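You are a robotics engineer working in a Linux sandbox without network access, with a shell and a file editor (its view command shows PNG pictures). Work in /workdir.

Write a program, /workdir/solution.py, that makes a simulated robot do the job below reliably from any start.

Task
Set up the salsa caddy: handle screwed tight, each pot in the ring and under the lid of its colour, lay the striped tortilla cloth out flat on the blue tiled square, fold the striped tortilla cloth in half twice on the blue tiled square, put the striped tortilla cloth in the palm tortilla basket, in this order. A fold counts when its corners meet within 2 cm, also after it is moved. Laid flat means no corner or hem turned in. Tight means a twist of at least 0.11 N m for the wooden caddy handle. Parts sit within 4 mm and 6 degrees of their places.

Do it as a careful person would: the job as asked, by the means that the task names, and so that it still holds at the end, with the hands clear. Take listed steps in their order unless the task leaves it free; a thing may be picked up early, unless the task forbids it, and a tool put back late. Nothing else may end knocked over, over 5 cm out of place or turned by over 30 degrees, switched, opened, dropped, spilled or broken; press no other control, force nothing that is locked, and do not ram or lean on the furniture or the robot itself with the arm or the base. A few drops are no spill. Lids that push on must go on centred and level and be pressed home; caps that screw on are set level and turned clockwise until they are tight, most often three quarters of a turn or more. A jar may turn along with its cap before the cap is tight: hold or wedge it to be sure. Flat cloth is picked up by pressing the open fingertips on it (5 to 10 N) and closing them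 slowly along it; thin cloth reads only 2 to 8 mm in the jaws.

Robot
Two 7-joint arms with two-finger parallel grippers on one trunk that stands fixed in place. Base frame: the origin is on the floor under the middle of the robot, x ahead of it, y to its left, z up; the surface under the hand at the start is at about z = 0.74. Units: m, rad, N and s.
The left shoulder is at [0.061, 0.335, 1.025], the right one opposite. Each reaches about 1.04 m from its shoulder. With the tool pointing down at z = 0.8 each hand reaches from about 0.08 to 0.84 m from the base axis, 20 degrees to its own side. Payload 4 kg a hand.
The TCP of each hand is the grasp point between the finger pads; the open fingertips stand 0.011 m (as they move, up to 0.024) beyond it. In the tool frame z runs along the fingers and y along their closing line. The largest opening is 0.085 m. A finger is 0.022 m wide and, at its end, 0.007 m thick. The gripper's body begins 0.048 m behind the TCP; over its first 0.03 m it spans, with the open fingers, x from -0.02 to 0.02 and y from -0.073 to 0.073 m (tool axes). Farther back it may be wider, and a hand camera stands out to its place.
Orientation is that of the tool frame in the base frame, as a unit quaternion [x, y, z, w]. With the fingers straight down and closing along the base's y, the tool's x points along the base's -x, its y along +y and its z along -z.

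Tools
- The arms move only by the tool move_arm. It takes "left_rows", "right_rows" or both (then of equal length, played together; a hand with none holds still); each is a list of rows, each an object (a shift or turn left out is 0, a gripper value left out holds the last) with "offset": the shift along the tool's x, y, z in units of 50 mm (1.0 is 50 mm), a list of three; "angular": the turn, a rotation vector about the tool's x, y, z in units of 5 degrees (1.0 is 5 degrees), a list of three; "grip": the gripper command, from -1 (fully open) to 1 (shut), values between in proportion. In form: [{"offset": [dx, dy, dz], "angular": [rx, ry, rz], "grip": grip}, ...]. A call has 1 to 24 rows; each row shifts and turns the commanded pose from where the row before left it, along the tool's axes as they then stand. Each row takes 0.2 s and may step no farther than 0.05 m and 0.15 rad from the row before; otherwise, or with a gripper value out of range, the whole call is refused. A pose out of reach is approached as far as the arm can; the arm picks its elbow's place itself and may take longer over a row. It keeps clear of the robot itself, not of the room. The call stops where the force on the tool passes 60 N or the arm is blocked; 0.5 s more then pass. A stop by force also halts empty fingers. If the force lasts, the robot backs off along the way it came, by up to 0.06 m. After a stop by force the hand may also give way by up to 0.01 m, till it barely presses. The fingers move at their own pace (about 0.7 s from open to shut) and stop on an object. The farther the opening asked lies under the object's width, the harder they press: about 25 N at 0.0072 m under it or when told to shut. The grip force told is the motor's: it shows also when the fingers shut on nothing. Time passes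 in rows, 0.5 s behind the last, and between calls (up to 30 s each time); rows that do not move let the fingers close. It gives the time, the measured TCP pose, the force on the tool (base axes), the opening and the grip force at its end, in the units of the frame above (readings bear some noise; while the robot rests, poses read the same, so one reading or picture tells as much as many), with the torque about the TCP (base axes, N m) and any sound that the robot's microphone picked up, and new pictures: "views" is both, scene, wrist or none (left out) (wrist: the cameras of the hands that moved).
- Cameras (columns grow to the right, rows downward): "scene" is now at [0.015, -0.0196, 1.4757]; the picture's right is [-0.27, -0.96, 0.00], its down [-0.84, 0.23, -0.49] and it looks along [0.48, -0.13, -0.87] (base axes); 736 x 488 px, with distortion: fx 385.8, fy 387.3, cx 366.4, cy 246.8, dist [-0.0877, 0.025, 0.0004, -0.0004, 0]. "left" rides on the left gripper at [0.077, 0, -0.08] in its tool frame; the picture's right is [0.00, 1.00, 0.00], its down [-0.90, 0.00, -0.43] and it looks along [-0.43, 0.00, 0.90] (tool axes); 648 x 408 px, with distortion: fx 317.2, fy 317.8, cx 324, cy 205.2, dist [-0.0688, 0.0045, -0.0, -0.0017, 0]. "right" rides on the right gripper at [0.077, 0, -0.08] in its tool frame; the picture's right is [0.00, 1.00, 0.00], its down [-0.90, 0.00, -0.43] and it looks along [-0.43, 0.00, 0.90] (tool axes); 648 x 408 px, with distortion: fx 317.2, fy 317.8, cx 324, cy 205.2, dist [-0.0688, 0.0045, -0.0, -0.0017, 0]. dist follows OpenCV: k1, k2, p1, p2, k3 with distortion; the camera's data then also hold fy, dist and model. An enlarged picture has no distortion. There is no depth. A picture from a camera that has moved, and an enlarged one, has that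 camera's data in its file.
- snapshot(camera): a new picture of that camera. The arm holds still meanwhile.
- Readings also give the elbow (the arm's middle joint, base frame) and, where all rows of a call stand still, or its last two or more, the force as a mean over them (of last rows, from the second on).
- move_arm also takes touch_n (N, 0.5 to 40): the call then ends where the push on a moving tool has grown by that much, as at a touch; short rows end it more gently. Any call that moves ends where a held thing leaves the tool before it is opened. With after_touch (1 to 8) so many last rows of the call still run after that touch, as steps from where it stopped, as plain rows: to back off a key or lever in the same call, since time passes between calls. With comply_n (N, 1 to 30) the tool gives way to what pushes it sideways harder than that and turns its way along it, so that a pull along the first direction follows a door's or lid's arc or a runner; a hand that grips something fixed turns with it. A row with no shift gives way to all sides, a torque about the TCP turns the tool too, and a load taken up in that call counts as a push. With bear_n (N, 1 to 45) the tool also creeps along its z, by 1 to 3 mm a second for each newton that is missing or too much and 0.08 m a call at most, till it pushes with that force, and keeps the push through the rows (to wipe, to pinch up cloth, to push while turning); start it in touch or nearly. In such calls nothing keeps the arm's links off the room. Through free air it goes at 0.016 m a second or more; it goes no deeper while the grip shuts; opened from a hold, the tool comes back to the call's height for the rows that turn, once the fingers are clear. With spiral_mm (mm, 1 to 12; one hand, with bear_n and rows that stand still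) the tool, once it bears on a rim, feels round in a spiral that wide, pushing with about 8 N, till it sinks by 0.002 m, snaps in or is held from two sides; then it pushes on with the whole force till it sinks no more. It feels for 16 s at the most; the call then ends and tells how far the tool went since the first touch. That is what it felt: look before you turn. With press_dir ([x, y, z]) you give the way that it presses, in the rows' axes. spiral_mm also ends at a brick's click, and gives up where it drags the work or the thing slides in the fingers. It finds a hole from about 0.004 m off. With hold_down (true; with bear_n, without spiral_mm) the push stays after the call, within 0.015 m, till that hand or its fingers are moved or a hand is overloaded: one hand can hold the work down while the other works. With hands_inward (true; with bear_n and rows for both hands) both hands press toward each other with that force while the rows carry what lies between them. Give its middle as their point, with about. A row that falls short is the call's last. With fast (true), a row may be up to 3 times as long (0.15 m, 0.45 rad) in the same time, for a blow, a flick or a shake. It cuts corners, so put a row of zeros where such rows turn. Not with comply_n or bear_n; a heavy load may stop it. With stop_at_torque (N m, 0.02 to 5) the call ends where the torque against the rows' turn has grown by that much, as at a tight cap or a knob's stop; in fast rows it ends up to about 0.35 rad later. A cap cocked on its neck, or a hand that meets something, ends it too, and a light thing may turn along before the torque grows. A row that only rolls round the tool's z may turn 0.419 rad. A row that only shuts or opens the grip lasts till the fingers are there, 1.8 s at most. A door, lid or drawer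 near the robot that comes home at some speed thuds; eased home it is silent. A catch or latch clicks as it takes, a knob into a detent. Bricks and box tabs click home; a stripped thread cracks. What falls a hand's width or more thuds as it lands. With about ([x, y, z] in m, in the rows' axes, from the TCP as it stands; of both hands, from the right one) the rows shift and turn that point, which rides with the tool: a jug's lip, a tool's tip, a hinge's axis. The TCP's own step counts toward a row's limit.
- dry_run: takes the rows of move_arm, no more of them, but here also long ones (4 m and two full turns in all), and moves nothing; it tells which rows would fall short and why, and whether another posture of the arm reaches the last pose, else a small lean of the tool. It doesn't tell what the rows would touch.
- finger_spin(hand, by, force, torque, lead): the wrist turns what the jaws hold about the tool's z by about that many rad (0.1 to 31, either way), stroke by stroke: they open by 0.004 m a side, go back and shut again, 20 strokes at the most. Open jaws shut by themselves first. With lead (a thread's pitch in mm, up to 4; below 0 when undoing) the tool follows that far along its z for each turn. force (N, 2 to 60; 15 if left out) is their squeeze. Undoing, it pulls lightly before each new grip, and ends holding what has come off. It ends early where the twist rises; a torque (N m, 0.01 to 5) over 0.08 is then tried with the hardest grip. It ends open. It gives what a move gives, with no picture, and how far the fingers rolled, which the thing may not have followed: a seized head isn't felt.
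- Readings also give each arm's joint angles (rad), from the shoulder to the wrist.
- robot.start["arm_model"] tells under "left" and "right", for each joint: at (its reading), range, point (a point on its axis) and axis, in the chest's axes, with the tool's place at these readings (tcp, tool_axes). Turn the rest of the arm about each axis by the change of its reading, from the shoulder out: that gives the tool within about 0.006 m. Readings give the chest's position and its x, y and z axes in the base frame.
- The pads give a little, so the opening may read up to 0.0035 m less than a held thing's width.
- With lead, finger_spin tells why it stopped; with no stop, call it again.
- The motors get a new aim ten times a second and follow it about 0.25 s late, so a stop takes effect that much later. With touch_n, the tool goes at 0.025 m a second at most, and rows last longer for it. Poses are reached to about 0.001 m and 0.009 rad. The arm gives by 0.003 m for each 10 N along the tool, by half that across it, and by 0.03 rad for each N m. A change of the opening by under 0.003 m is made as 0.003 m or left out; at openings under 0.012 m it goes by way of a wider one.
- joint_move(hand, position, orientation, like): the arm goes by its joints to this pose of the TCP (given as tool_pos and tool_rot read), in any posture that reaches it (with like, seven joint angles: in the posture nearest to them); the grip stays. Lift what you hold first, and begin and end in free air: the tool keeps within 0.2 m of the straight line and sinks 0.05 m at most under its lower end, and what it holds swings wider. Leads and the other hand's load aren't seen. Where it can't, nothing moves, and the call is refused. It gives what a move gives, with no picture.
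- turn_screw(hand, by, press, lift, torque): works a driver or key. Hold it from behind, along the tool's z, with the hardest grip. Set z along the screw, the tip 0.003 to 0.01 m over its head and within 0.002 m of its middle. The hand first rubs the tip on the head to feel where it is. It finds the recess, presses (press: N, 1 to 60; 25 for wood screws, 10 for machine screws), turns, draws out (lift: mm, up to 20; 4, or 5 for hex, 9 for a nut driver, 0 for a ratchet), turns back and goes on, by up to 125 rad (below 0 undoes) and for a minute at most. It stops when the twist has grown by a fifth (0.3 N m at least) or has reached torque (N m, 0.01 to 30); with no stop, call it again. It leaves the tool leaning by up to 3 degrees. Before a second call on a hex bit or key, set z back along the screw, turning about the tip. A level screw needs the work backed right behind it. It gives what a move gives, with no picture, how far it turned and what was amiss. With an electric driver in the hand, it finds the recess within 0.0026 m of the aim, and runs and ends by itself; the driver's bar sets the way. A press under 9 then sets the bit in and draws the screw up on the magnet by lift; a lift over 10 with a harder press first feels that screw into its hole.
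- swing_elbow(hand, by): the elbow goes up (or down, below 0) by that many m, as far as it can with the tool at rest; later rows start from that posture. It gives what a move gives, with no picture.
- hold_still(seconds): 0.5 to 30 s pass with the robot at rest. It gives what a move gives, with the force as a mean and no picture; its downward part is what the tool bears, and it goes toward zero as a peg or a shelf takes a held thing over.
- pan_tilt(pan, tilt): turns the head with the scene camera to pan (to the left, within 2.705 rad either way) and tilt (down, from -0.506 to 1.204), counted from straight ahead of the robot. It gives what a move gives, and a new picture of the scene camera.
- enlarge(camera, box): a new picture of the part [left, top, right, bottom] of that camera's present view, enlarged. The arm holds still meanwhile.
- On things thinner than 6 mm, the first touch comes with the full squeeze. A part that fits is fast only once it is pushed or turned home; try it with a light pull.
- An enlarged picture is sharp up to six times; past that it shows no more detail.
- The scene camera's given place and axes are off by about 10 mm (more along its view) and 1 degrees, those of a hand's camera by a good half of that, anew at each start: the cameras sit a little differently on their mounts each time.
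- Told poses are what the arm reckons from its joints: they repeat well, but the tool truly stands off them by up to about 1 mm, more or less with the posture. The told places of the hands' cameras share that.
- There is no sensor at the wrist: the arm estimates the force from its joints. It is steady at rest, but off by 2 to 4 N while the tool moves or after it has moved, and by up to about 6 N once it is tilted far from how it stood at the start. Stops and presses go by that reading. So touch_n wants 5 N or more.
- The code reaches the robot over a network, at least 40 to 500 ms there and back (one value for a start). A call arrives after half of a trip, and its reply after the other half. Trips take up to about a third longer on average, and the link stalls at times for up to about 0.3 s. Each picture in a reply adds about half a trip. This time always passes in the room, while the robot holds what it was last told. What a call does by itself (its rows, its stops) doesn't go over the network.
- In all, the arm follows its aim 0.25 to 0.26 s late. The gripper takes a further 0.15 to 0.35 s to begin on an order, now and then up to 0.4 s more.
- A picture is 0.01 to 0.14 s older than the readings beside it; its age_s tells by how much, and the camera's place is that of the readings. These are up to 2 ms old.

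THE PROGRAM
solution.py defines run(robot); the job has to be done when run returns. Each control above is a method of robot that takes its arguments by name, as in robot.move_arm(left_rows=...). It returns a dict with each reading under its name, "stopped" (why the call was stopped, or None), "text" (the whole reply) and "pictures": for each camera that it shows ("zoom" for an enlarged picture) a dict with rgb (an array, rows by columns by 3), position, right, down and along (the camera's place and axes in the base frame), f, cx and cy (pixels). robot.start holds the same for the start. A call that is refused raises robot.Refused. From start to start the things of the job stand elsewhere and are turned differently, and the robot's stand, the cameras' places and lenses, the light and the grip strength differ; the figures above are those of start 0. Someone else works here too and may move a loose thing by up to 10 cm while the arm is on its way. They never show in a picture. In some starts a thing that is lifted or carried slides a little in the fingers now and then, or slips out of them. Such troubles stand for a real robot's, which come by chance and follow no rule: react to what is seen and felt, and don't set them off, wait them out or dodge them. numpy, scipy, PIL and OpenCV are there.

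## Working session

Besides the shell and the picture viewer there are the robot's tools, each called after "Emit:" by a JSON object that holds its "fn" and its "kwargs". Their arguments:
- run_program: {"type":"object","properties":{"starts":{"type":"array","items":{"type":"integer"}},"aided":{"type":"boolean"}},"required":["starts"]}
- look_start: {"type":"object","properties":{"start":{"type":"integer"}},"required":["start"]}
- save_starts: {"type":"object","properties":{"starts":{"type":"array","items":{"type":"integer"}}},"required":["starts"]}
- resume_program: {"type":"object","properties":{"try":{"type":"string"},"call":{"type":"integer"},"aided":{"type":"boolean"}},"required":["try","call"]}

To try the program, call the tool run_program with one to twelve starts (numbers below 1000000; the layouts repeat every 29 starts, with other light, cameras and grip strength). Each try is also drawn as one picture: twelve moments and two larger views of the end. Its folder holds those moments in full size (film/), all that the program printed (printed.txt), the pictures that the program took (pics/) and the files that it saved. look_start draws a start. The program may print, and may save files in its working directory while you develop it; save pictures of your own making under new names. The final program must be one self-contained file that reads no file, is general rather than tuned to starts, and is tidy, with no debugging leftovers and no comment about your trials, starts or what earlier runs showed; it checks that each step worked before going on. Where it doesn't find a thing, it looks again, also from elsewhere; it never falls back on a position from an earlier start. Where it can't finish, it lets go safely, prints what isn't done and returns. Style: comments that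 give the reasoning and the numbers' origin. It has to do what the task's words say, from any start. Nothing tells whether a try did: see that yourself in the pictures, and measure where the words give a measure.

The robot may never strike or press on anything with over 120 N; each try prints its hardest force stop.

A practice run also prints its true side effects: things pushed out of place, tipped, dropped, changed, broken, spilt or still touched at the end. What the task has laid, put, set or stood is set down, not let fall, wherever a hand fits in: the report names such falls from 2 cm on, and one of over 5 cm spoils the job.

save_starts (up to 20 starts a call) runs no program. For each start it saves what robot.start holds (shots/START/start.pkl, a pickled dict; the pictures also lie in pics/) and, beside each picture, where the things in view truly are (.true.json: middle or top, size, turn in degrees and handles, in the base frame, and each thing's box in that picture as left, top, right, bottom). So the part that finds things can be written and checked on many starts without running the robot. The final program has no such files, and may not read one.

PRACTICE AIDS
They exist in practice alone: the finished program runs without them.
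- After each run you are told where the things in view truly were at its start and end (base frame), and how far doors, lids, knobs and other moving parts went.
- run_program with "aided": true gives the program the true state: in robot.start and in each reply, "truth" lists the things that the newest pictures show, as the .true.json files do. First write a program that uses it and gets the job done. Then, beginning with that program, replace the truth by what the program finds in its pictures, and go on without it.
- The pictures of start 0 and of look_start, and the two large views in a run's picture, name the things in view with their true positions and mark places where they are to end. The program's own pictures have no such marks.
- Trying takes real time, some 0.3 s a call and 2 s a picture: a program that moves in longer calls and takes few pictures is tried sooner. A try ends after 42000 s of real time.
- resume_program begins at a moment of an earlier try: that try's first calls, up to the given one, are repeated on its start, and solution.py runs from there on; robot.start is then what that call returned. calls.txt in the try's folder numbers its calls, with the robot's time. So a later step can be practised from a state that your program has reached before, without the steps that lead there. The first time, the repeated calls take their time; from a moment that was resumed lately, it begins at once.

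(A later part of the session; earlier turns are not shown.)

```bash
cd /workdir/dev; cat src/00_head.py src/20_motion.py
```

```text
"""Set up the salsa caddy, then spread, fold and put away the tortilla cloth."""
import contextlib
import functools
import itertools

import cv2
import numpy as np
from scipy import ndimage
from scipy.optimize import least_squares
from scipy.spatial.transform import Rotation

cv2.setNumThreads(1)

TABLE = 0.74                # height of the work top, from the task
UP = np.array([0.0, 0.0, 1.0])
HANDS = ("left", "right")
SIDE = {"left": 1, "right": -1}
OTHER = {"left": "right", "right": "left"}


class Trouble(Exception):
    """A step did not work; the message says what was seen or felt."""


class Slipped(Trouble):
    """What a hand held has left it."""


class FellShort(Trouble):
    """An arm did not get all the way to a pose."""


# ---------------------------------------------------------------- geometry

def unit(v):
    v = np.asarray(v, float)
    return v / np.maximum(np.linalg.norm(v, axis=-1, keepdims=True), 1e-12)


def dist(a, b):
    """Distance in the plane of the table."""
    return float(np.hypot(a[0] - b[0], a[1] - b[1]))


def heading(v):
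    return float(np.arctan2(v[1], v[0]))


def toward(angle):
    return np.array([np.cos(angle), np.sin(angle)])


def wrap(angle, period=2 * np.pi):
    return (angle + period / 2) % period - period / 2


def above(xy, height):
    """The point that stands `height` over the table at xy."""
    xy = np.asarray(xy, float)[..., :2]
    return np.concatenate([xy, np.full(xy.shape[:-1] + (1,), TABLE + height)], axis=-1)


def turned(rotvec):
    return Rotation.from_rotvec(rotvec).as_matrix()


def rotvec_of(matrix):
    return Rotation.from_matrix(matrix).as_rotvec()


def swing(a, b):
    """Rotation vector of the shortest turn that takes direction a to b."""
    axis = np.cross(a, b)
    return unit(axis) * np.arctan2(np.linalg.norm(axis), np.dot(a, b))


class Frame:
    """A place and a turn on the table."""

    def __init__(self, centre, yaw=0.0):
        self.centre, self.yaw = np.array(centre[:2], float), float(yaw)
        self.axes = np.array([toward(yaw), toward(yaw + np.pi / 2)])

    def world(self, local):
        return self.centre + np.asarray(local, float) @ self.axes

    def local(self, point):
        return (np.asarray(point, float)[..., :2] - self.centre) @ self.axes.T


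class Chart:
    """A map of a part of the table: rows run along the frame's x, columns along its y."""

    def __init__(self, frame, x_range, y_range, cell):
        self.frame, self.cell = frame, cell
        self.origin = np.array([x_range[0], y_range[0]])
        grid = np.meshgrid(np.arange(*x_range, cell), np.arange(*y_range, cell), indexing="ij")
        self.xy = frame.world(np.stack(grid, axis=-1)).astype(np.float32)

    def point(self, row_col):
        return self.frame.world(self.origin + np.asarray(row_col, float) * self.cell)

    def index(self, point):
        return (self.frame.local(point) - self.origin) / self.cell

    def read(self, layer, points):
        """Values of a layer of this chart at points of the table; 0 outside it."""
        where = np.moveaxis(self.index(points), -1, 0)
        return ndimage.map_coordinates(layer.astype(np.float32, copy=False), where, order=1)


def disc(radius):
    return cv2.getStructuringElement(cv2.MORPH_ELLIPSE, (2 * radius + 1, 2 * radius + 1))


def opened(mask, radius):
    return cv2.morphologyEx(mask.astype(np.uint8), cv2.MORPH_OPEN, disc(radius)) > 0


def closed(mask, radius):
    return cv2.morphologyEx(mask.astype(np.uint8), cv2.MORPH_CLOSE, disc(radius)) > 0


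def grown(mask, radius):
    return cv2.dilate(mask.astype(np.uint8), disc(radius)) > 0


def main_blob(mask, weight=None):
    """The connected part of a mask that holds the most weight (the most cells, if none)."""
    labels, count = ndimage.label(mask)
    if count == 0:
        return mask
    sums = ndimage.sum(mask if weight is None else weight, labels, np.arange(1, count + 1))
    return labels == 1 + np.argmax(sums)


def outline(mask):
    """(row, column) points round the largest blob of a mask."""
    contours, _ = cv2.findContours(mask.astype(np.uint8), cv2.RETR_EXTERNAL, cv2.CHAIN_APPROX_NONE)
    return max(contours, key=cv2.contourArea)[:, 0, ::-1]


def bounding_box(points, near_yaw=0.0):
    """Smallest rectangle round points: its frame (within 45 degrees of near_yaw) and its sides."""
    _, _, angle = cv2.minAreaRect(np.asarray(points * 1000, np.float32))
    frame = Frame((0, 0), near_yaw + wrap(np.radians(angle) - near_yaw, np.pi / 2))
    local = frame.local(points)
    low, high = local.min(axis=0), local.max(axis=0)
    return Frame(frame.world((low + high) / 2), frame.yaw), high - low


# ---------------------------------------------------------------- arms

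OPEN = 0.085                # largest opening of a gripper
ROW_TIME = 0.2
CAMERA_AT = np.array([0.077, 0.0, -0.08])       # a hand's camera, in its tool frame
SHOULDER = {hand: np.array([0.06, 0.33 * SIDE[hand], 1.025]) for hand in HANDS}
WRIST_BACK = 0.31           # from the TCP back to the wrist's bend (arm_model)
WRIST_RANGE = (0.26, 0.725)     # from the shoulder: the elbow's ends give 0.243 and 0.735


def pointing_down(yaw, lean=(0, 0, 0)):
    """Tool orientation with the fingers down and closing across the direction `yaw`. The camera
    stands on the side opposite to `yaw` and looks that way. `lean` is a further rotation vector."""
    return turned(lean) @ turned(yaw * UP) @ np.diag([-1.0, 1.0, -1.0])


def fingertips(opening):
    """How far the fingertips stand beyond the TCP: they swing on 57 mm links, from 0.024 m shut
    to 0.011 m open."""
    return 0.024 - 0.057 + np.sqrt(0.057 ** 2 - ((opening - 0.012) / 2) ** 2)


def yaw_and_lean(rot):
    lean = swing(-UP, rot[:, 2])
    return heading(-(turned(-lean) @ rot)[:, 0]), lean


def wrist_turn(hand, pos, yaw):
    """About how far from the middle of its range (+-3.05) the last joint stands at this yaw."""
    return wrap(yaw - np.pi - heading(np.asarray(pos)[:2] - SHOULDER[hand][:2]))


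def within_reach(hand, place, rot, carried=(0, 0, 0), level_jaws=False):
    """The pose that has the tool's point `carried` at `place`, leaning from `rot` only as far as
    the arm's reach demands. With level_jaws it leans about the closing line, so that both
    fingertips stay at one height."""
    axis = rot[:, 1] if level_jaws else unit(np.cross(place - SHOULDER[hand], UP))
    angles = np.arange(-90, 91) * 0.01
    rots = turned(angles[:, None] * axis) @ rot
    reach = np.linalg.norm(place - rots @ np.add(carried, (0, 0, WRIST_BACK)) - SHOULDER[hand], axis=1)
    best = rots[np.argmin(1000 * np.abs(reach - np.clip(reach, *WRIST_RANGE)) + np.abs(angles))]
    return place - best @ carried, best


def reaching(hand, pos, yaw, lean=(0, 0, 0)):
    return within_reach(hand, pos, pointing_down(yaw, lean))


def looking(hand, eye, yaw=np.pi, lean=(0, 0, 0)):
    """The pose that puts the hand's camera at `eye`. Tipped by 0.25 rad, the part of its picture
    that the fingers leave free is centred on what lies straight below; `lean` turns it from there."""
    return within_reach(hand, eye, pointing_down(yaw, lean) @ turned([0, 0.25, 0]), CAMERA_AT)


class Leg:
    """One straight stretch of a move. poses: {hand: (position, orientation) or None to stay};
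    opening: of those hands' jaws, set at once, or (from, to) to go there evenly."""

    def __init__(self, poses, speed=0.22, opening=None, rows=1):
        self.poses, self.speed, self.opening, self.rows = poses, speed, opening, rows


class Rig:
    """The robot's controls, in terms of poses in the base frame."""

    def __init__(self, robot):
        self.robot, self.state = robot, robot.start
        self.mounts = {camera: np.zeros(6) for camera in ("scene",) + HANDS}
        self.head = robot.start["pictures"].get("scene")

    def call(self, control, **arguments):
        try:
            reply = getattr(self.robot, control)(**arguments)
        except self.robot.Refused as refusal:
            raise Trouble(f"{control} was refused: {refusal}") from None
        if "left_tool_pos" in reply:
            self.state = reply
        return reply

    def pos(self, hand):
        return np.array(self.state[f"{hand}_tool_pos"])

    def rot(self, hand):
        return Rotation.from_quat(self.state[f"{hand}_tool_rot"]).as_matrix()

    def opening(self, hand):
        return self.state[f"{hand}_opening"]

    def force(self, hand):
        return np.array(self.state.get(f"{hand}_mean force", self.state[f"{hand}_ft_force"]))

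    def shifted(self, hand, shift):
        return self.pos(hand) + shift, self.rot(hand)

    def raised(self, hand, height):
        """The present pose, moved up to `height` over the table if it is lower."""
        return self.shifted(hand, UP * max(0.0, TABLE + height - self.pos(hand)[2]))

    def rows(self, legs):
        """The rows of move_arm for these legs. Position, yaw and lean change evenly, and the yaw
        goes the way round that stays within the last joint's range."""
        hands = [hand for hand in HANDS if any(hand in leg.poses for leg in legs)]
        rows, now = {hand: [] for hand in hands}, {}
        for hand in hands:
            pos, (yaw, lean) = self.pos(hand), yaw_and_lean(self.rot(hand))
            by_joint = np.pi + heading(pos - SHOULDER[hand]) - SIDE[hand] * self.state[f"{hand}_joint angles"][6]
            now[hand] = np.concatenate([pos, [by_joint + wrap(yaw - by_joint)], lean])
        for leg in legs:
            goal, count = dict(now), leg.rows
            for hand, pose in leg.poses.items():
                if pose is None:
                    continue
                yaw, lean = yaw_and_lean(pose[1])
                middle = np.pi + heading(pose[0] - SHOULDER[hand])
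                yaw = now[hand][3] + wrap(yaw - now[hand][3])
                if abs(yaw - middle) > np.pi and abs(yaw - now[hand][3]) > 0.3:
                    yaw = middle + wrap(yaw - middle)
                goal[hand] = np.concatenate([pose[0], [yaw], lean])
                change = goal[hand] - now[hand]
                # The wrist keeps to the speed too: a quick lean swings the elbow, and the tool strays.
                way = max(np.linalg.norm(change[:3]), WRIST_BACK * np.linalg.norm(change[4:]))
                count = max(count, way / (leg.speed * ROW_TIME), np.linalg.norm(change[3:]) / 0.13)     # 0.15 rad is allowed
            count = int(np.ceil(count))
            for hand in hands:
                steps = np.linspace(now[hand], goal[hand], count + 1)
                for number, (a, b) in enumerate(zip(steps, steps[1:]), 1):
                    rot = pointing_down(a[3], a[4:])
                    row = {"offset": (rot.T @ (b[:3] - a[:3]) / 0.05).tolist(),
                           "angular": (rotvec_of(rot.T @ pointing_down(b[3], b[4:])) / np.radians(5)).tolist()}
                    if leg.opening is not None and hand in leg.poses:
                        first, last = np.broadcast_to(leg.opening, 2)
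                        width = first + (last - first) * number / count
                        row["grip"] = float(np.clip(1 - 2 * width / OPEN, -1, 1))
                    rows[hand].append(row)
            now = goal
        return rows

    def move(self, *legs, **options):
        """Run the legs. Returns whether a stop that was asked for (touch_n, stop_at_torque)
        ended them; any other stop, or a pose out of reach, raises Trouble."""
        rows = self.rows(legs)
        for first in range(0, len(next(iter(rows.values()))), 24):
            reply = self.call("move_arm", **{f"{hand}_rows": part[first:first + 24] for hand, part in rows.items()},
                              **options)
            if reply["stopped"] and "asked" in reply["stopped"]:
                return True
            if reply["stopped"]:
                raise (Slipped if "left the tool" in reply["stopped"] else Trouble)(reply["stopped"])
            if "out of reach" in reply["text"]:
                raise FellShort("a pose was out of reach")
        return False

    def go(self, hand, pose=None, speed=0.22, opening=None, rows=1, **options):
        return self.move(Leg({hand: pose}, speed, opening, rows), **options)

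    def home(self, hand):
        """High up beside the work, the elbow straight up, the last joint in mid-range."""
        if self.pos(hand)[2] < TABLE + 0.22:
            x, y, _ = self.pos(hand)
            y = SIDE[hand] * max(SIDE[hand] * y, -0.12)     # out from under the other arm as it rises
            self.go(hand, reaching(hand, above((x, y), 0.24), *yaw_and_lean(self.rot(hand))))
        self.call("joint_move", hand=hand, position=[0.46, 0.40 * SIDE[hand], TABLE + 0.31],
                  orientation=Rotation.from_matrix(pointing_down(np.pi)).as_quat().tolist(),
                  like=[-0.17, 0.27, 0.0, 1.55, 0.0, 1.3, 0.17])

    def unwind(self, hand):
        """Work close to the shoulder winds the first joints up toward their ends; undo that."""
        angles = self.state[f"{hand}_joint angles"]
        if abs(angles[0]) > 1.5 or abs(angles[2]) > 0.7:
            self.home(hand)

    def snap(self, camera):
        return View(self.call("snapshot", camera=camera)["pictures"][camera], camera, self.mounts[camera])

    def look_from(self, hand, xy, height, yaw=np.pi, lean=(0, 0, 0)):
        """The view of a hand's camera from this place, or from as near to it as the arm gets."""
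        with contextlib.suppress(FellShort):
            self.go(hand, looking(hand, above(xy, height), yaw, lean), opening=OPEN)
        return self.snap(hand)

    def turn_head(self, xy):
        """Aim the scene camera, which stands 0.74 m over the table, at a point on it."""
        tilt = min(np.arctan2(0.74, np.hypot(*xy[:2])), 1.2)
        self.head = self.call("pan_tilt", pan=heading(xy), tilt=float(tilt))["pictures"]["scene"]
        return View(self.head, "scene", self.mounts["scene"])

    def zoom(self, xy, radius):
        """The scene camera's enlarged view of the table within `radius` of xy."""
        ring = above(xy[:2] + radius * toward(np.arange(8) * np.pi / 4).T, 0.02)
        pixels = View(self.head, "scene", self.mounts["scene"]).project(ring)
        size = np.array(self.head["rgb"].shape[1::-1])
        low, high = np.clip(pixels.min(axis=0), 0, size - 60), np.clip(pixels.max(axis=0), 60, size)
        box = [int(value) for value in (*low, *high)]
        return View(self.call("enlarge", camera="scene", box=box)["pictures"]["zoom"], "scene", self.mounts["scene"])
```

```bash
cd /workdir/dev; cat src/40_caddy.py
```

```text
# ---------------------------------------------------------------- setting up the caddy

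# For each kind of part: its width in the jaws, the opening to come down with, and the TCP's height
# over its foot. The pads then cover a pot's upright wall, a lid's knob and the handle's head.
GRASP = {"pot": (0.057, 0.072, 0.040), "lid": (0.016, 0.036, 0.040), "handle": (0.028, 0.05, 0.104)}
# How far over its seat a part may stop and yet have gone in. The handle's bore takes the stud from
# 1.2 mm off and sinks from 14 to 5 mm, where the thread begins; rims stop a pot at 12, a lid at 6 mm.
SUNK = {"handle": 0.009, "pot": 0.003, "lid": 0.003}
TIGHT = 0.16                # N m: the task's 0.11, and more than the reading's noise on top
BRIM_TILT = 0.19            # pots are filled to 5 mm under a brim of 25 mm radius
WRIST_LIMIT = 2.7           # of the last joint's 3.05 rad


def room_for_hand(angle):
    """How far from the mounted handle the tool's axis must stay, by the angle between its yaw and
    the way to the handle: first the hand's flat back faces it, then its knuckles, then its camera."""
    return np.interp(np.abs(wrap(angle)), [0.5, 1.2, np.pi], [0.062, 0.11, 0.14])


class Caddy:
    """Builds the caddy with the right hand, on whose side all its parts lie."""

    hand = "right"

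    def __init__(self, rig, square):
        self.rig, self.square = rig, square
        self.layout, self.lidded = None, set()
        self.held = None        # the part in the jaws, in the tool's frame
        self.brimful = set()    # pots that leaned so far that their contents stand at the brim

    def survey(self):
        """Look over the table right of the square; if that fails, again from higher and wider."""
        close = [(x, y, 0.33) for x, y in ((-0.08, -0.1), (-0.1, -0.3), (-0.08, -0.5), (0.12, -0.44), (0.03, -0.3),
                                           (0.12, -0.16))]
        wide = [(x, y, 0.42) for x, y in ((0.1, 0.0), (-0.1, 0.0), (-0.05, -0.2), (-0.12, -0.4), (-0.05, -0.6),
                                          (0.14, -0.55), (0.16, -0.38), (0.14, -0.22))]
        for stations in (close, wide):
            self.rig.unwind(self.hand)
            views = [self.rig.look_from(self.hand, self.square.world((x, y)), height) for x, y, height in stations]
            try:
                self.layout = Layout(views, Chart(self.square, (-0.26, 0.34), (-0.68, 0.12), 0.0025), self.lidded)
                return self.layout
            except Trouble:
                if stations is wide:
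                    raise

    def look_closer(self, part):
        """Fit a leaning or badly seen part again, from three sides of its own axis."""
        rim, views = part.rim, []
        self.rig.unwind(self.hand)
        for side in OUTWARD[::20]:
            way = unit(part.axis * [0.6, 0.6, 1] + [*0.25 * side, 0])
            x, y, _ = rim + 0.26 * way / way[2]     # nearer than x = 0.29 the arm meets the trunk
            views.append(self.rig.look_from(self.hand, (max(x, 0.29), y), 0.31, lean=swing(UP, way) / 2))
        closer = fit_leaning(views, part.kind, part.colour, rim)
        note("closer", part, closer)
        if closer.support < 0.5:
            raise Trouble(f"the {part} was not made out")
        part.foot, part.axis = closer.foot, closer.axis

    def confirm(self, part):
        """Make sure by a new picture that nobody has moved the part since it was found."""
        again = fit_part([self.rig.snap(self.hand)], part, (0.005, 0.003, 0.002), (0.3, 0.3, *UPRIGHT[2:]))
        note("stands", part, again.support, dist(again.foot, part.foot))
        if again.support < 0.3 or dist(again.foot, part.foot) > 0.004:
            raise Trouble(f"the {part} is no longer where it was seen")

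    def confirm_base(self):
        """The same for the base, whose rings the hand hides: there must be stone just inside its
        edge and none just outside. That holds on 0.8 of it, or on under 0.45 if it is 25 mm off."""
        view = self.rig.snap(self.hand)
        grey = tint(cv2.GaussianBlur(view.rgb, (0, 0), 1.5), "grey")
        inner, outer = (view.project(above(self.layout.stud[:2] + (BASE_RADIUS + margin) * OUTWARD, PLATE))
                        for margin in (-0.006, 0.009))
        clear = view.shows(outer) & (outer[:, 1] < FINGER_OUTLINE[:, 1].min())
        borne_out = clear & (view.at_pixels(inner, grey) > view.at_pixels(outer, grey) + 0.1)
        note("base", borne_out.sum(), clear.sum())
        if borne_out.sum() <= 0.58 * clear.sum():
            raise Trouble("the base is no longer where it was seen")

    def grasp_yaw(self, part, wanted):
        """The yaw that keeps the fingers clearest of the part's neighbours and of the low side of a
        leaning pot, and the camera clear of the handle; among equally good ones, the nearest to
        the wrist turn that is wanted."""
        def merit(turn):
            closing = toward(middle + turn + np.pi / 2)
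            fingers = [part.at(0.03)[:2] + side * (GRASP[part.kind][1] / 2 + 0.008) * closing for side in (-1, 1)]
            room = [dist(finger, place) - radius for finger in fingers
                    for place, radius, top in self.layout.obstacles(part) if TABLE + top > part.at(0.015)[2]]
            to_handle = self.layout.stud - part.at(0.12)
            room.append(np.hypot(*to_handle[:2]) - room_for_hand(middle + turn - heading(to_handle)))
            return ((0 if part.kind == "handle" else min(min(room), 0.03)) - 0.002 * abs(turn - wanted)
                    - 0.03 * abs(closing @ part.axis[:2]) * (part.kind == "pot"))

        middle = np.pi + heading(part.foot - SHOULDER[self.hand])
        return middle + max(np.arange(-2.2, 2.21, 0.1), key=merit)

    def pick(self, part, wanted_turn=0.0):
        """Take a part along its own axis, and right it slowly, so that nothing slops over."""
        rig, hand = self.rig, self.hand
        width, opening, height = GRASP[part.kind]
        if part.kind != "handle" and (part.tilt > 0.1 or part.support < 0.7):
            self.look_closer(part)
        rig.unwind(hand)
        yaw = self.grasp_yaw(part, wanted_turn)
        lean = swing(UP, part.axis) * (part.tilt > 0.1)     # less than 6 degrees is the fit's noise
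        pos, rot = reaching(hand, part.at(height), yaw, lean)
        # Where the hand can't lean as the part does, it must yet come down with the part between its jaws.
        pos += rot[:, 1] * (rot[:, 1] @ (part.at(height - 0.015) - pos))
        near, back = pos - 0.045 * rot[:, 2], unit(part.axis - rot[:, 1] * (rot[:, 1] @ part.axis))
        rig.move(Leg({hand: reaching(hand, above(near, 0.2), yaw)}, opening=OPEN),
                 Leg({hand: within_reach(hand, near, rot)}))
        self.confirm(part)
        rig.move(Leg({hand: None}, opening=opening), Leg({hand: (pos + 0.02 * back, rot)}, 0.06))
        if rig.go(hand, (pos, rot), 0.025, touch_n=8):
            raise Trouble(f"the fingers met something on the way to the {part}")
        rig.move(Leg({hand: None}, opening=(opening, width), rows=3), Leg({hand: None}, opening=0))
        if abs(rig.opening(hand) - width) > 0.005:
            raise Trouble(f"the jaws read {rig.opening(hand):.3f} m, not the width of the {part}")
        # The pads centre and align the part along their closing line, the tool's y.
        axis = unit(rig.rot(hand).T @ turned(lean) @ UP * [1, 0, 1])
        middle = rig.rot(hand).T @ (part.at(height) - rig.pos(hand)) * [1, 0, 1]
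        self.held = Part(part.kind, part.colour, middle - height * axis, axis)
        rig.move(*(Leg({hand: self.holding_at(part.foot + lift * UP, yaw)}, 0.03) for lift in (0.009, 0.02)))
        if part.kind == "pot" and part.tilt > BRIM_TILT:
            self.brimful.add(part.colour)
            if part.colour == "white":      # stiff cream stays heaped till it is tipped 30 degrees back
                back, foot = turned(-0.56 * unit(lean)) @ UP, part.foot + 0.04 * UP
                rig.move(*(Leg({hand: self.holding_at(foot, yaw, axis)}, 0.04, rows=rows)
                           for axis, rows in ((UP, 1), (back, 1), (back, 20), (UP, 1))))

    def held_now(self):
        pos, rot, held = self.rig.pos(self.hand), self.rig.rot(self.hand), self.held
        return Part(held.kind, held.colour, pos + rot @ held.foot, rot @ held.axis)

    def holding_at(self, foot, yaw, axis=UP):
        """The pose that has the held part along an axis, with its foot at this point."""
        lean = swing(pointing_down(yaw) @ self.held.axis, axis)
        return within_reach(self.hand, foot, pointing_down(yaw, lean), self.held.foot)

    def check_hold(self):
        if abs(self.rig.opening(self.hand) - GRASP[self.held.kind][0]) > 0.008:
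            raise Trouble(f"the {self.held} slipped out of the fingers")

    def route(self, part, goal, yaw):
        """Poses that carry the held part to over `goal`: low, but clear of what it crosses,
        and round the mounted handle, which is taller than the fingers are long."""
        hand, stud, start = self.hand, self.layout.stud[:2], self.held_now().foot[:2]
        share = np.linspace(0, 1, 13)
        first = wrist_turn(hand, start, yaw_and_lean(self.rig.rot(hand))[0])
        turns = first + (wrist_turn(hand, goal, yaw) - first) * share
        yaws = turns + np.pi + np.linspace(*(heading(end[:2] - SHOULDER[hand][:2]) for end in (start, goal)), len(share))
        points = np.linspace(start, goal[:2], len(share))
        if part.kind != "handle":
            bearings = heading(start - stud) + wrap(heading(goal[:2] - stud) - heading(start - stud)) * share
            radii = np.maximum(np.linspace(dist(start, stud), dist(goal, stud), len(share)),
                               room_for_hand(yaws - bearings - np.pi) + 0.004)
            points[1:-1] = (stud + radii[:, None] * toward(bearings).T)[1:-1]
        clear = 0.03 if part.kind == "handle" else 0.015        # the handle's head may slide 0.02 m in the jaws
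        heights = [max([BOARD] + [top for place, radius, top in self.layout.obstacles(part)
                                  if dist(point, place) < radius + 0.055]) + clear for point in points]
        heights = ndimage.maximum_filter1d(heights, 3)
        heights = np.minimum(np.maximum.accumulate(heights), np.maximum.accumulate(heights[::-1])[::-1])
        return [self.holding_at(above(point, height), angle) for point, height, angle in zip(points, heights, yaws)]

    def follow(self, poses):
        speeds = 0.03 + 0.07 * np.sin(np.linspace(0, np.pi, len(poses)))      # no jolt at either end
        self.rig.move(*(Leg({self.hand: pose}, speed) for pose, speed in zip(poses, speeds)))

    def lower(self, foot, yaw):
        """Lower the held part till it touches; returns how far over `foot` its own foot stopped."""
        self.rig.go(self.hand, self.holding_at(foot - 0.006 * UP, yaw), 0.015, touch_n=6)
        return self.held_now().foot[2] - foot[2]

    def release(self, kind):
        self.rig.go(self.hand, opening=GRASP[kind][1])
        self.held = None
        pos, rot = self.rig.shifted(self.hand, 0.035 * UP)
        self.rig.move(Leg({self.hand: within_reach(self.hand, pos, rot)}, 0.06),
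                      Leg({self.hand: reaching(self.hand, above(pos, 0.2), yaw_and_lean(rot)[0])}, 0.15))

    def bring(self, part, goal, yaw):
        """Carry a part to `goal` and set it in. If that fails, as when it has slid in the fingers,
        put it back."""
        way = []
        try:
            self.pick(part, wrist_turn(self.hand, goal, yaw))
            way = self.route(part, goal, yaw)
            self.follow(way)
            self.check_hold()
            self.confirm_base()
            self.set_in(goal, yaw)
        except Trouble:
            if way and self.rig.opening(self.hand) > GRASP[part.kind][0] - 0.008:
                self.follow(way[::-1])
                self.lower(above(part.foot, 0), yaw_and_lean(way[0][1])[0])
            raise
        finally:
            self.release(part.kind)

    def cover_brimful(self, foot, yaw):
        """Like lower, for the lid of a brimful pot. Stiff cream squirts out under a lid that is
        pressed, so that one is only entered and left to settle. Thin salsa wells out round a plug
        that creeps in, so those are shut in one short stroke."""
        if self.held.colour == "white":
            self.rig.move(*(Leg({self.hand: self.holding_at(foot + height * UP, yaw)}, speed, rows=rows)
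                            for height, speed, rows in ((0.009, 0.01, 1), (0.002, 0.003, 1), (0.002, 0.003, 15))))
            return 0.0
        self.rig.go(self.hand, self.holding_at(foot - 0.0045 * UP, yaw), 0.125)
        return self.held_now().foot[2] - foot[2]

    def set_in(self, goal, yaw):
        """Set the held part in at the aim or, if it lands on an edge there, on circles round it."""
        kind = self.held.kind
        put = self.cover_brimful if kind == "lid" and self.held.colour in self.brimful else self.lower
        for offset in [(0, 0), *0.0018 * OUTWARD[::10], *0.0033 * OUTWARD[::5]][:None if kind == "handle" else 7]:
            aim = goal + [*offset, 0]
            if self.rig.go(self.hand, self.holding_at(aim + 0.018 * UP, yaw), 0.025, touch_n=8):
                raise Trouble(f"the {self.held} touched too early")
            gap = put(aim, yaw)
            note("seat", self.held, offset, gap)
            if gap < SUNK[kind]:
                return
            if gap > 0.017:     # no edge is that high
                raise Trouble(f"the {self.held} touched too early")
            self.rig.go(self.hand, self.rig.shifted(self.hand, 0.013 * UP))
            self.check_hold()
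        raise Trouble(f"the {self.held} did not go into its seat")

    def tighten(self):
        """Spin the handle down its five turns of 1.25 mm thread, and prove the twist."""
        rig, hand = self.rig, self.hand
        _, opening, height = GRASP["handle"]
        pos = self.layout.handle.at(height)
        yaw = np.pi + heading(pos - SHOULDER[hand])
        rig.unwind(hand)
        rig.move(Leg({hand: reaching(hand, above(pos, 0.2), yaw)}, opening=OPEN),
                 Leg({hand: reaching(hand, pos + 0.045 * UP, yaw)}))
        try:
            self.confirm_base()
            rig.go(hand, reaching(hand, pos, yaw), 0.06, opening)
            for _ in range(6):      # a call turns about 15 rad at most
                if rig.call("finger_spin", hand=hand, by=15, force=20, torque=0.16, lead=1.25)["stopped"]:
                    if any(self.twist(angle) > TIGHT for angle in (0.03, 0.06, 0.12)):
                        return self.make_room()
            raise Trouble("the handle did not get tight")
        finally:
            self.release("handle")

    def twist(self, angle):
        """The torque with which the handle resists a small further turn. The reading drifts while
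        the arm moves, so it is taken at rest, against the reading once the jaws have let go."""
        rig, hand = self.rig, self.hand
        rig.go(hand, opening=0)
        rig.go(hand, (rig.pos(hand), turned(-angle * UP) @ rig.rot(hand)), rows=4)
        twisting = rig.state[f"{hand}_moment"][2]
        rig.go(hand, opening=GRASP["handle"][1])
        note("twist", angle, twisting - rig.state[f"{hand}_moment"][2])
        return twisting - rig.state[f"{hand}_moment"][2]

    def make_room(self):
        """If the base crowds the square, or its far ring is beyond an upright hand's reach, lift it
        aside by its handle, by less than the 5 cm allowed."""
        rig, hand, layout = self.rig, self.hand, self.layout

        def lack(shift):
            crowding = self.square.local(layout.stud + shift)[1] + BASE_RADIUS + SQUARE / 2 + 0.03
            beyond = max(dist(ring + shift, SHOULDER[hand]) for ring in layout.rings.values()) - 0.705
            blocked = any(dist(layout.stud + shift, part.foot) < BASE_RADIUS + RIM + 0.01
                          for part in layout.loose.values())
            return max(crowding, 0) + 2 * max(beyond, 0) + (0.1 + 10 * blocked) * np.linalg.norm(shift)

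        shift = min((np.append(length * way, 0) for length in (0, 0.022, 0.033, 0.044) for way in OUTWARD), key=lack)
        if lack(0 * shift) - lack(shift) > 0.01:
            rig.go(hand, opening=0)
            rig.move(*(Leg({hand: rig.shifted(hand, step)}, 0.025) for step in (0.012 * UP, shift + 0.012 * UP, shift)))

    def mount_handle(self):
        if not self.survey().handle_on:
            stud = self.layout.stud
            self.bring(self.layout.handle, stud, np.pi + heading(stud - SHOULDER[self.hand]))
            if not self.survey().handle_on:
                raise Trouble("the handle does not stand on the stud")
        self.tighten()
        self.layout = None

    def order(self):
        """The colours in the order of work. Pots that lean on the board's edge come last, when the
        others are safely shut; among them the steepest, which is nearest to running over, is first."""
        layout = self.survey()
        tilts = {colour: layout.loose.get(("pot", colour), layout.tops[colour]).tilt for colour in COLOURS}
        return sorted(COLOURS, key=lambda colour: (tilts[colour] > BRIM_TILT, -tilts[colour]))

    def place(self, kind, colour):
        """One pot or lid; the survey that checks it also serves the next part."""
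        layout = self.layout or self.survey()
        try:
            if (kind, colour) in layout.loose:
                goal = above(layout.rings[colour], SEAT[kind])
                # The hand's flat back goes toward the handle, as far as the wrist's range allows.
                yaw = heading(layout.stud - goal)
                turn = wrist_turn(self.hand, goal, yaw)
                self.bring(layout.loose[kind, colour], goal, yaw - turn + np.clip(turn, -WRIST_LIMIT, WRIST_LIMIT))
                if kind == "lid":
                    self.lidded.add(colour)
                if (kind, colour) in self.survey().loose:
                    raise Trouble(f"the {colour} {kind} is not seen in its place")
        except Trouble:
            self.layout = None
            raise
```

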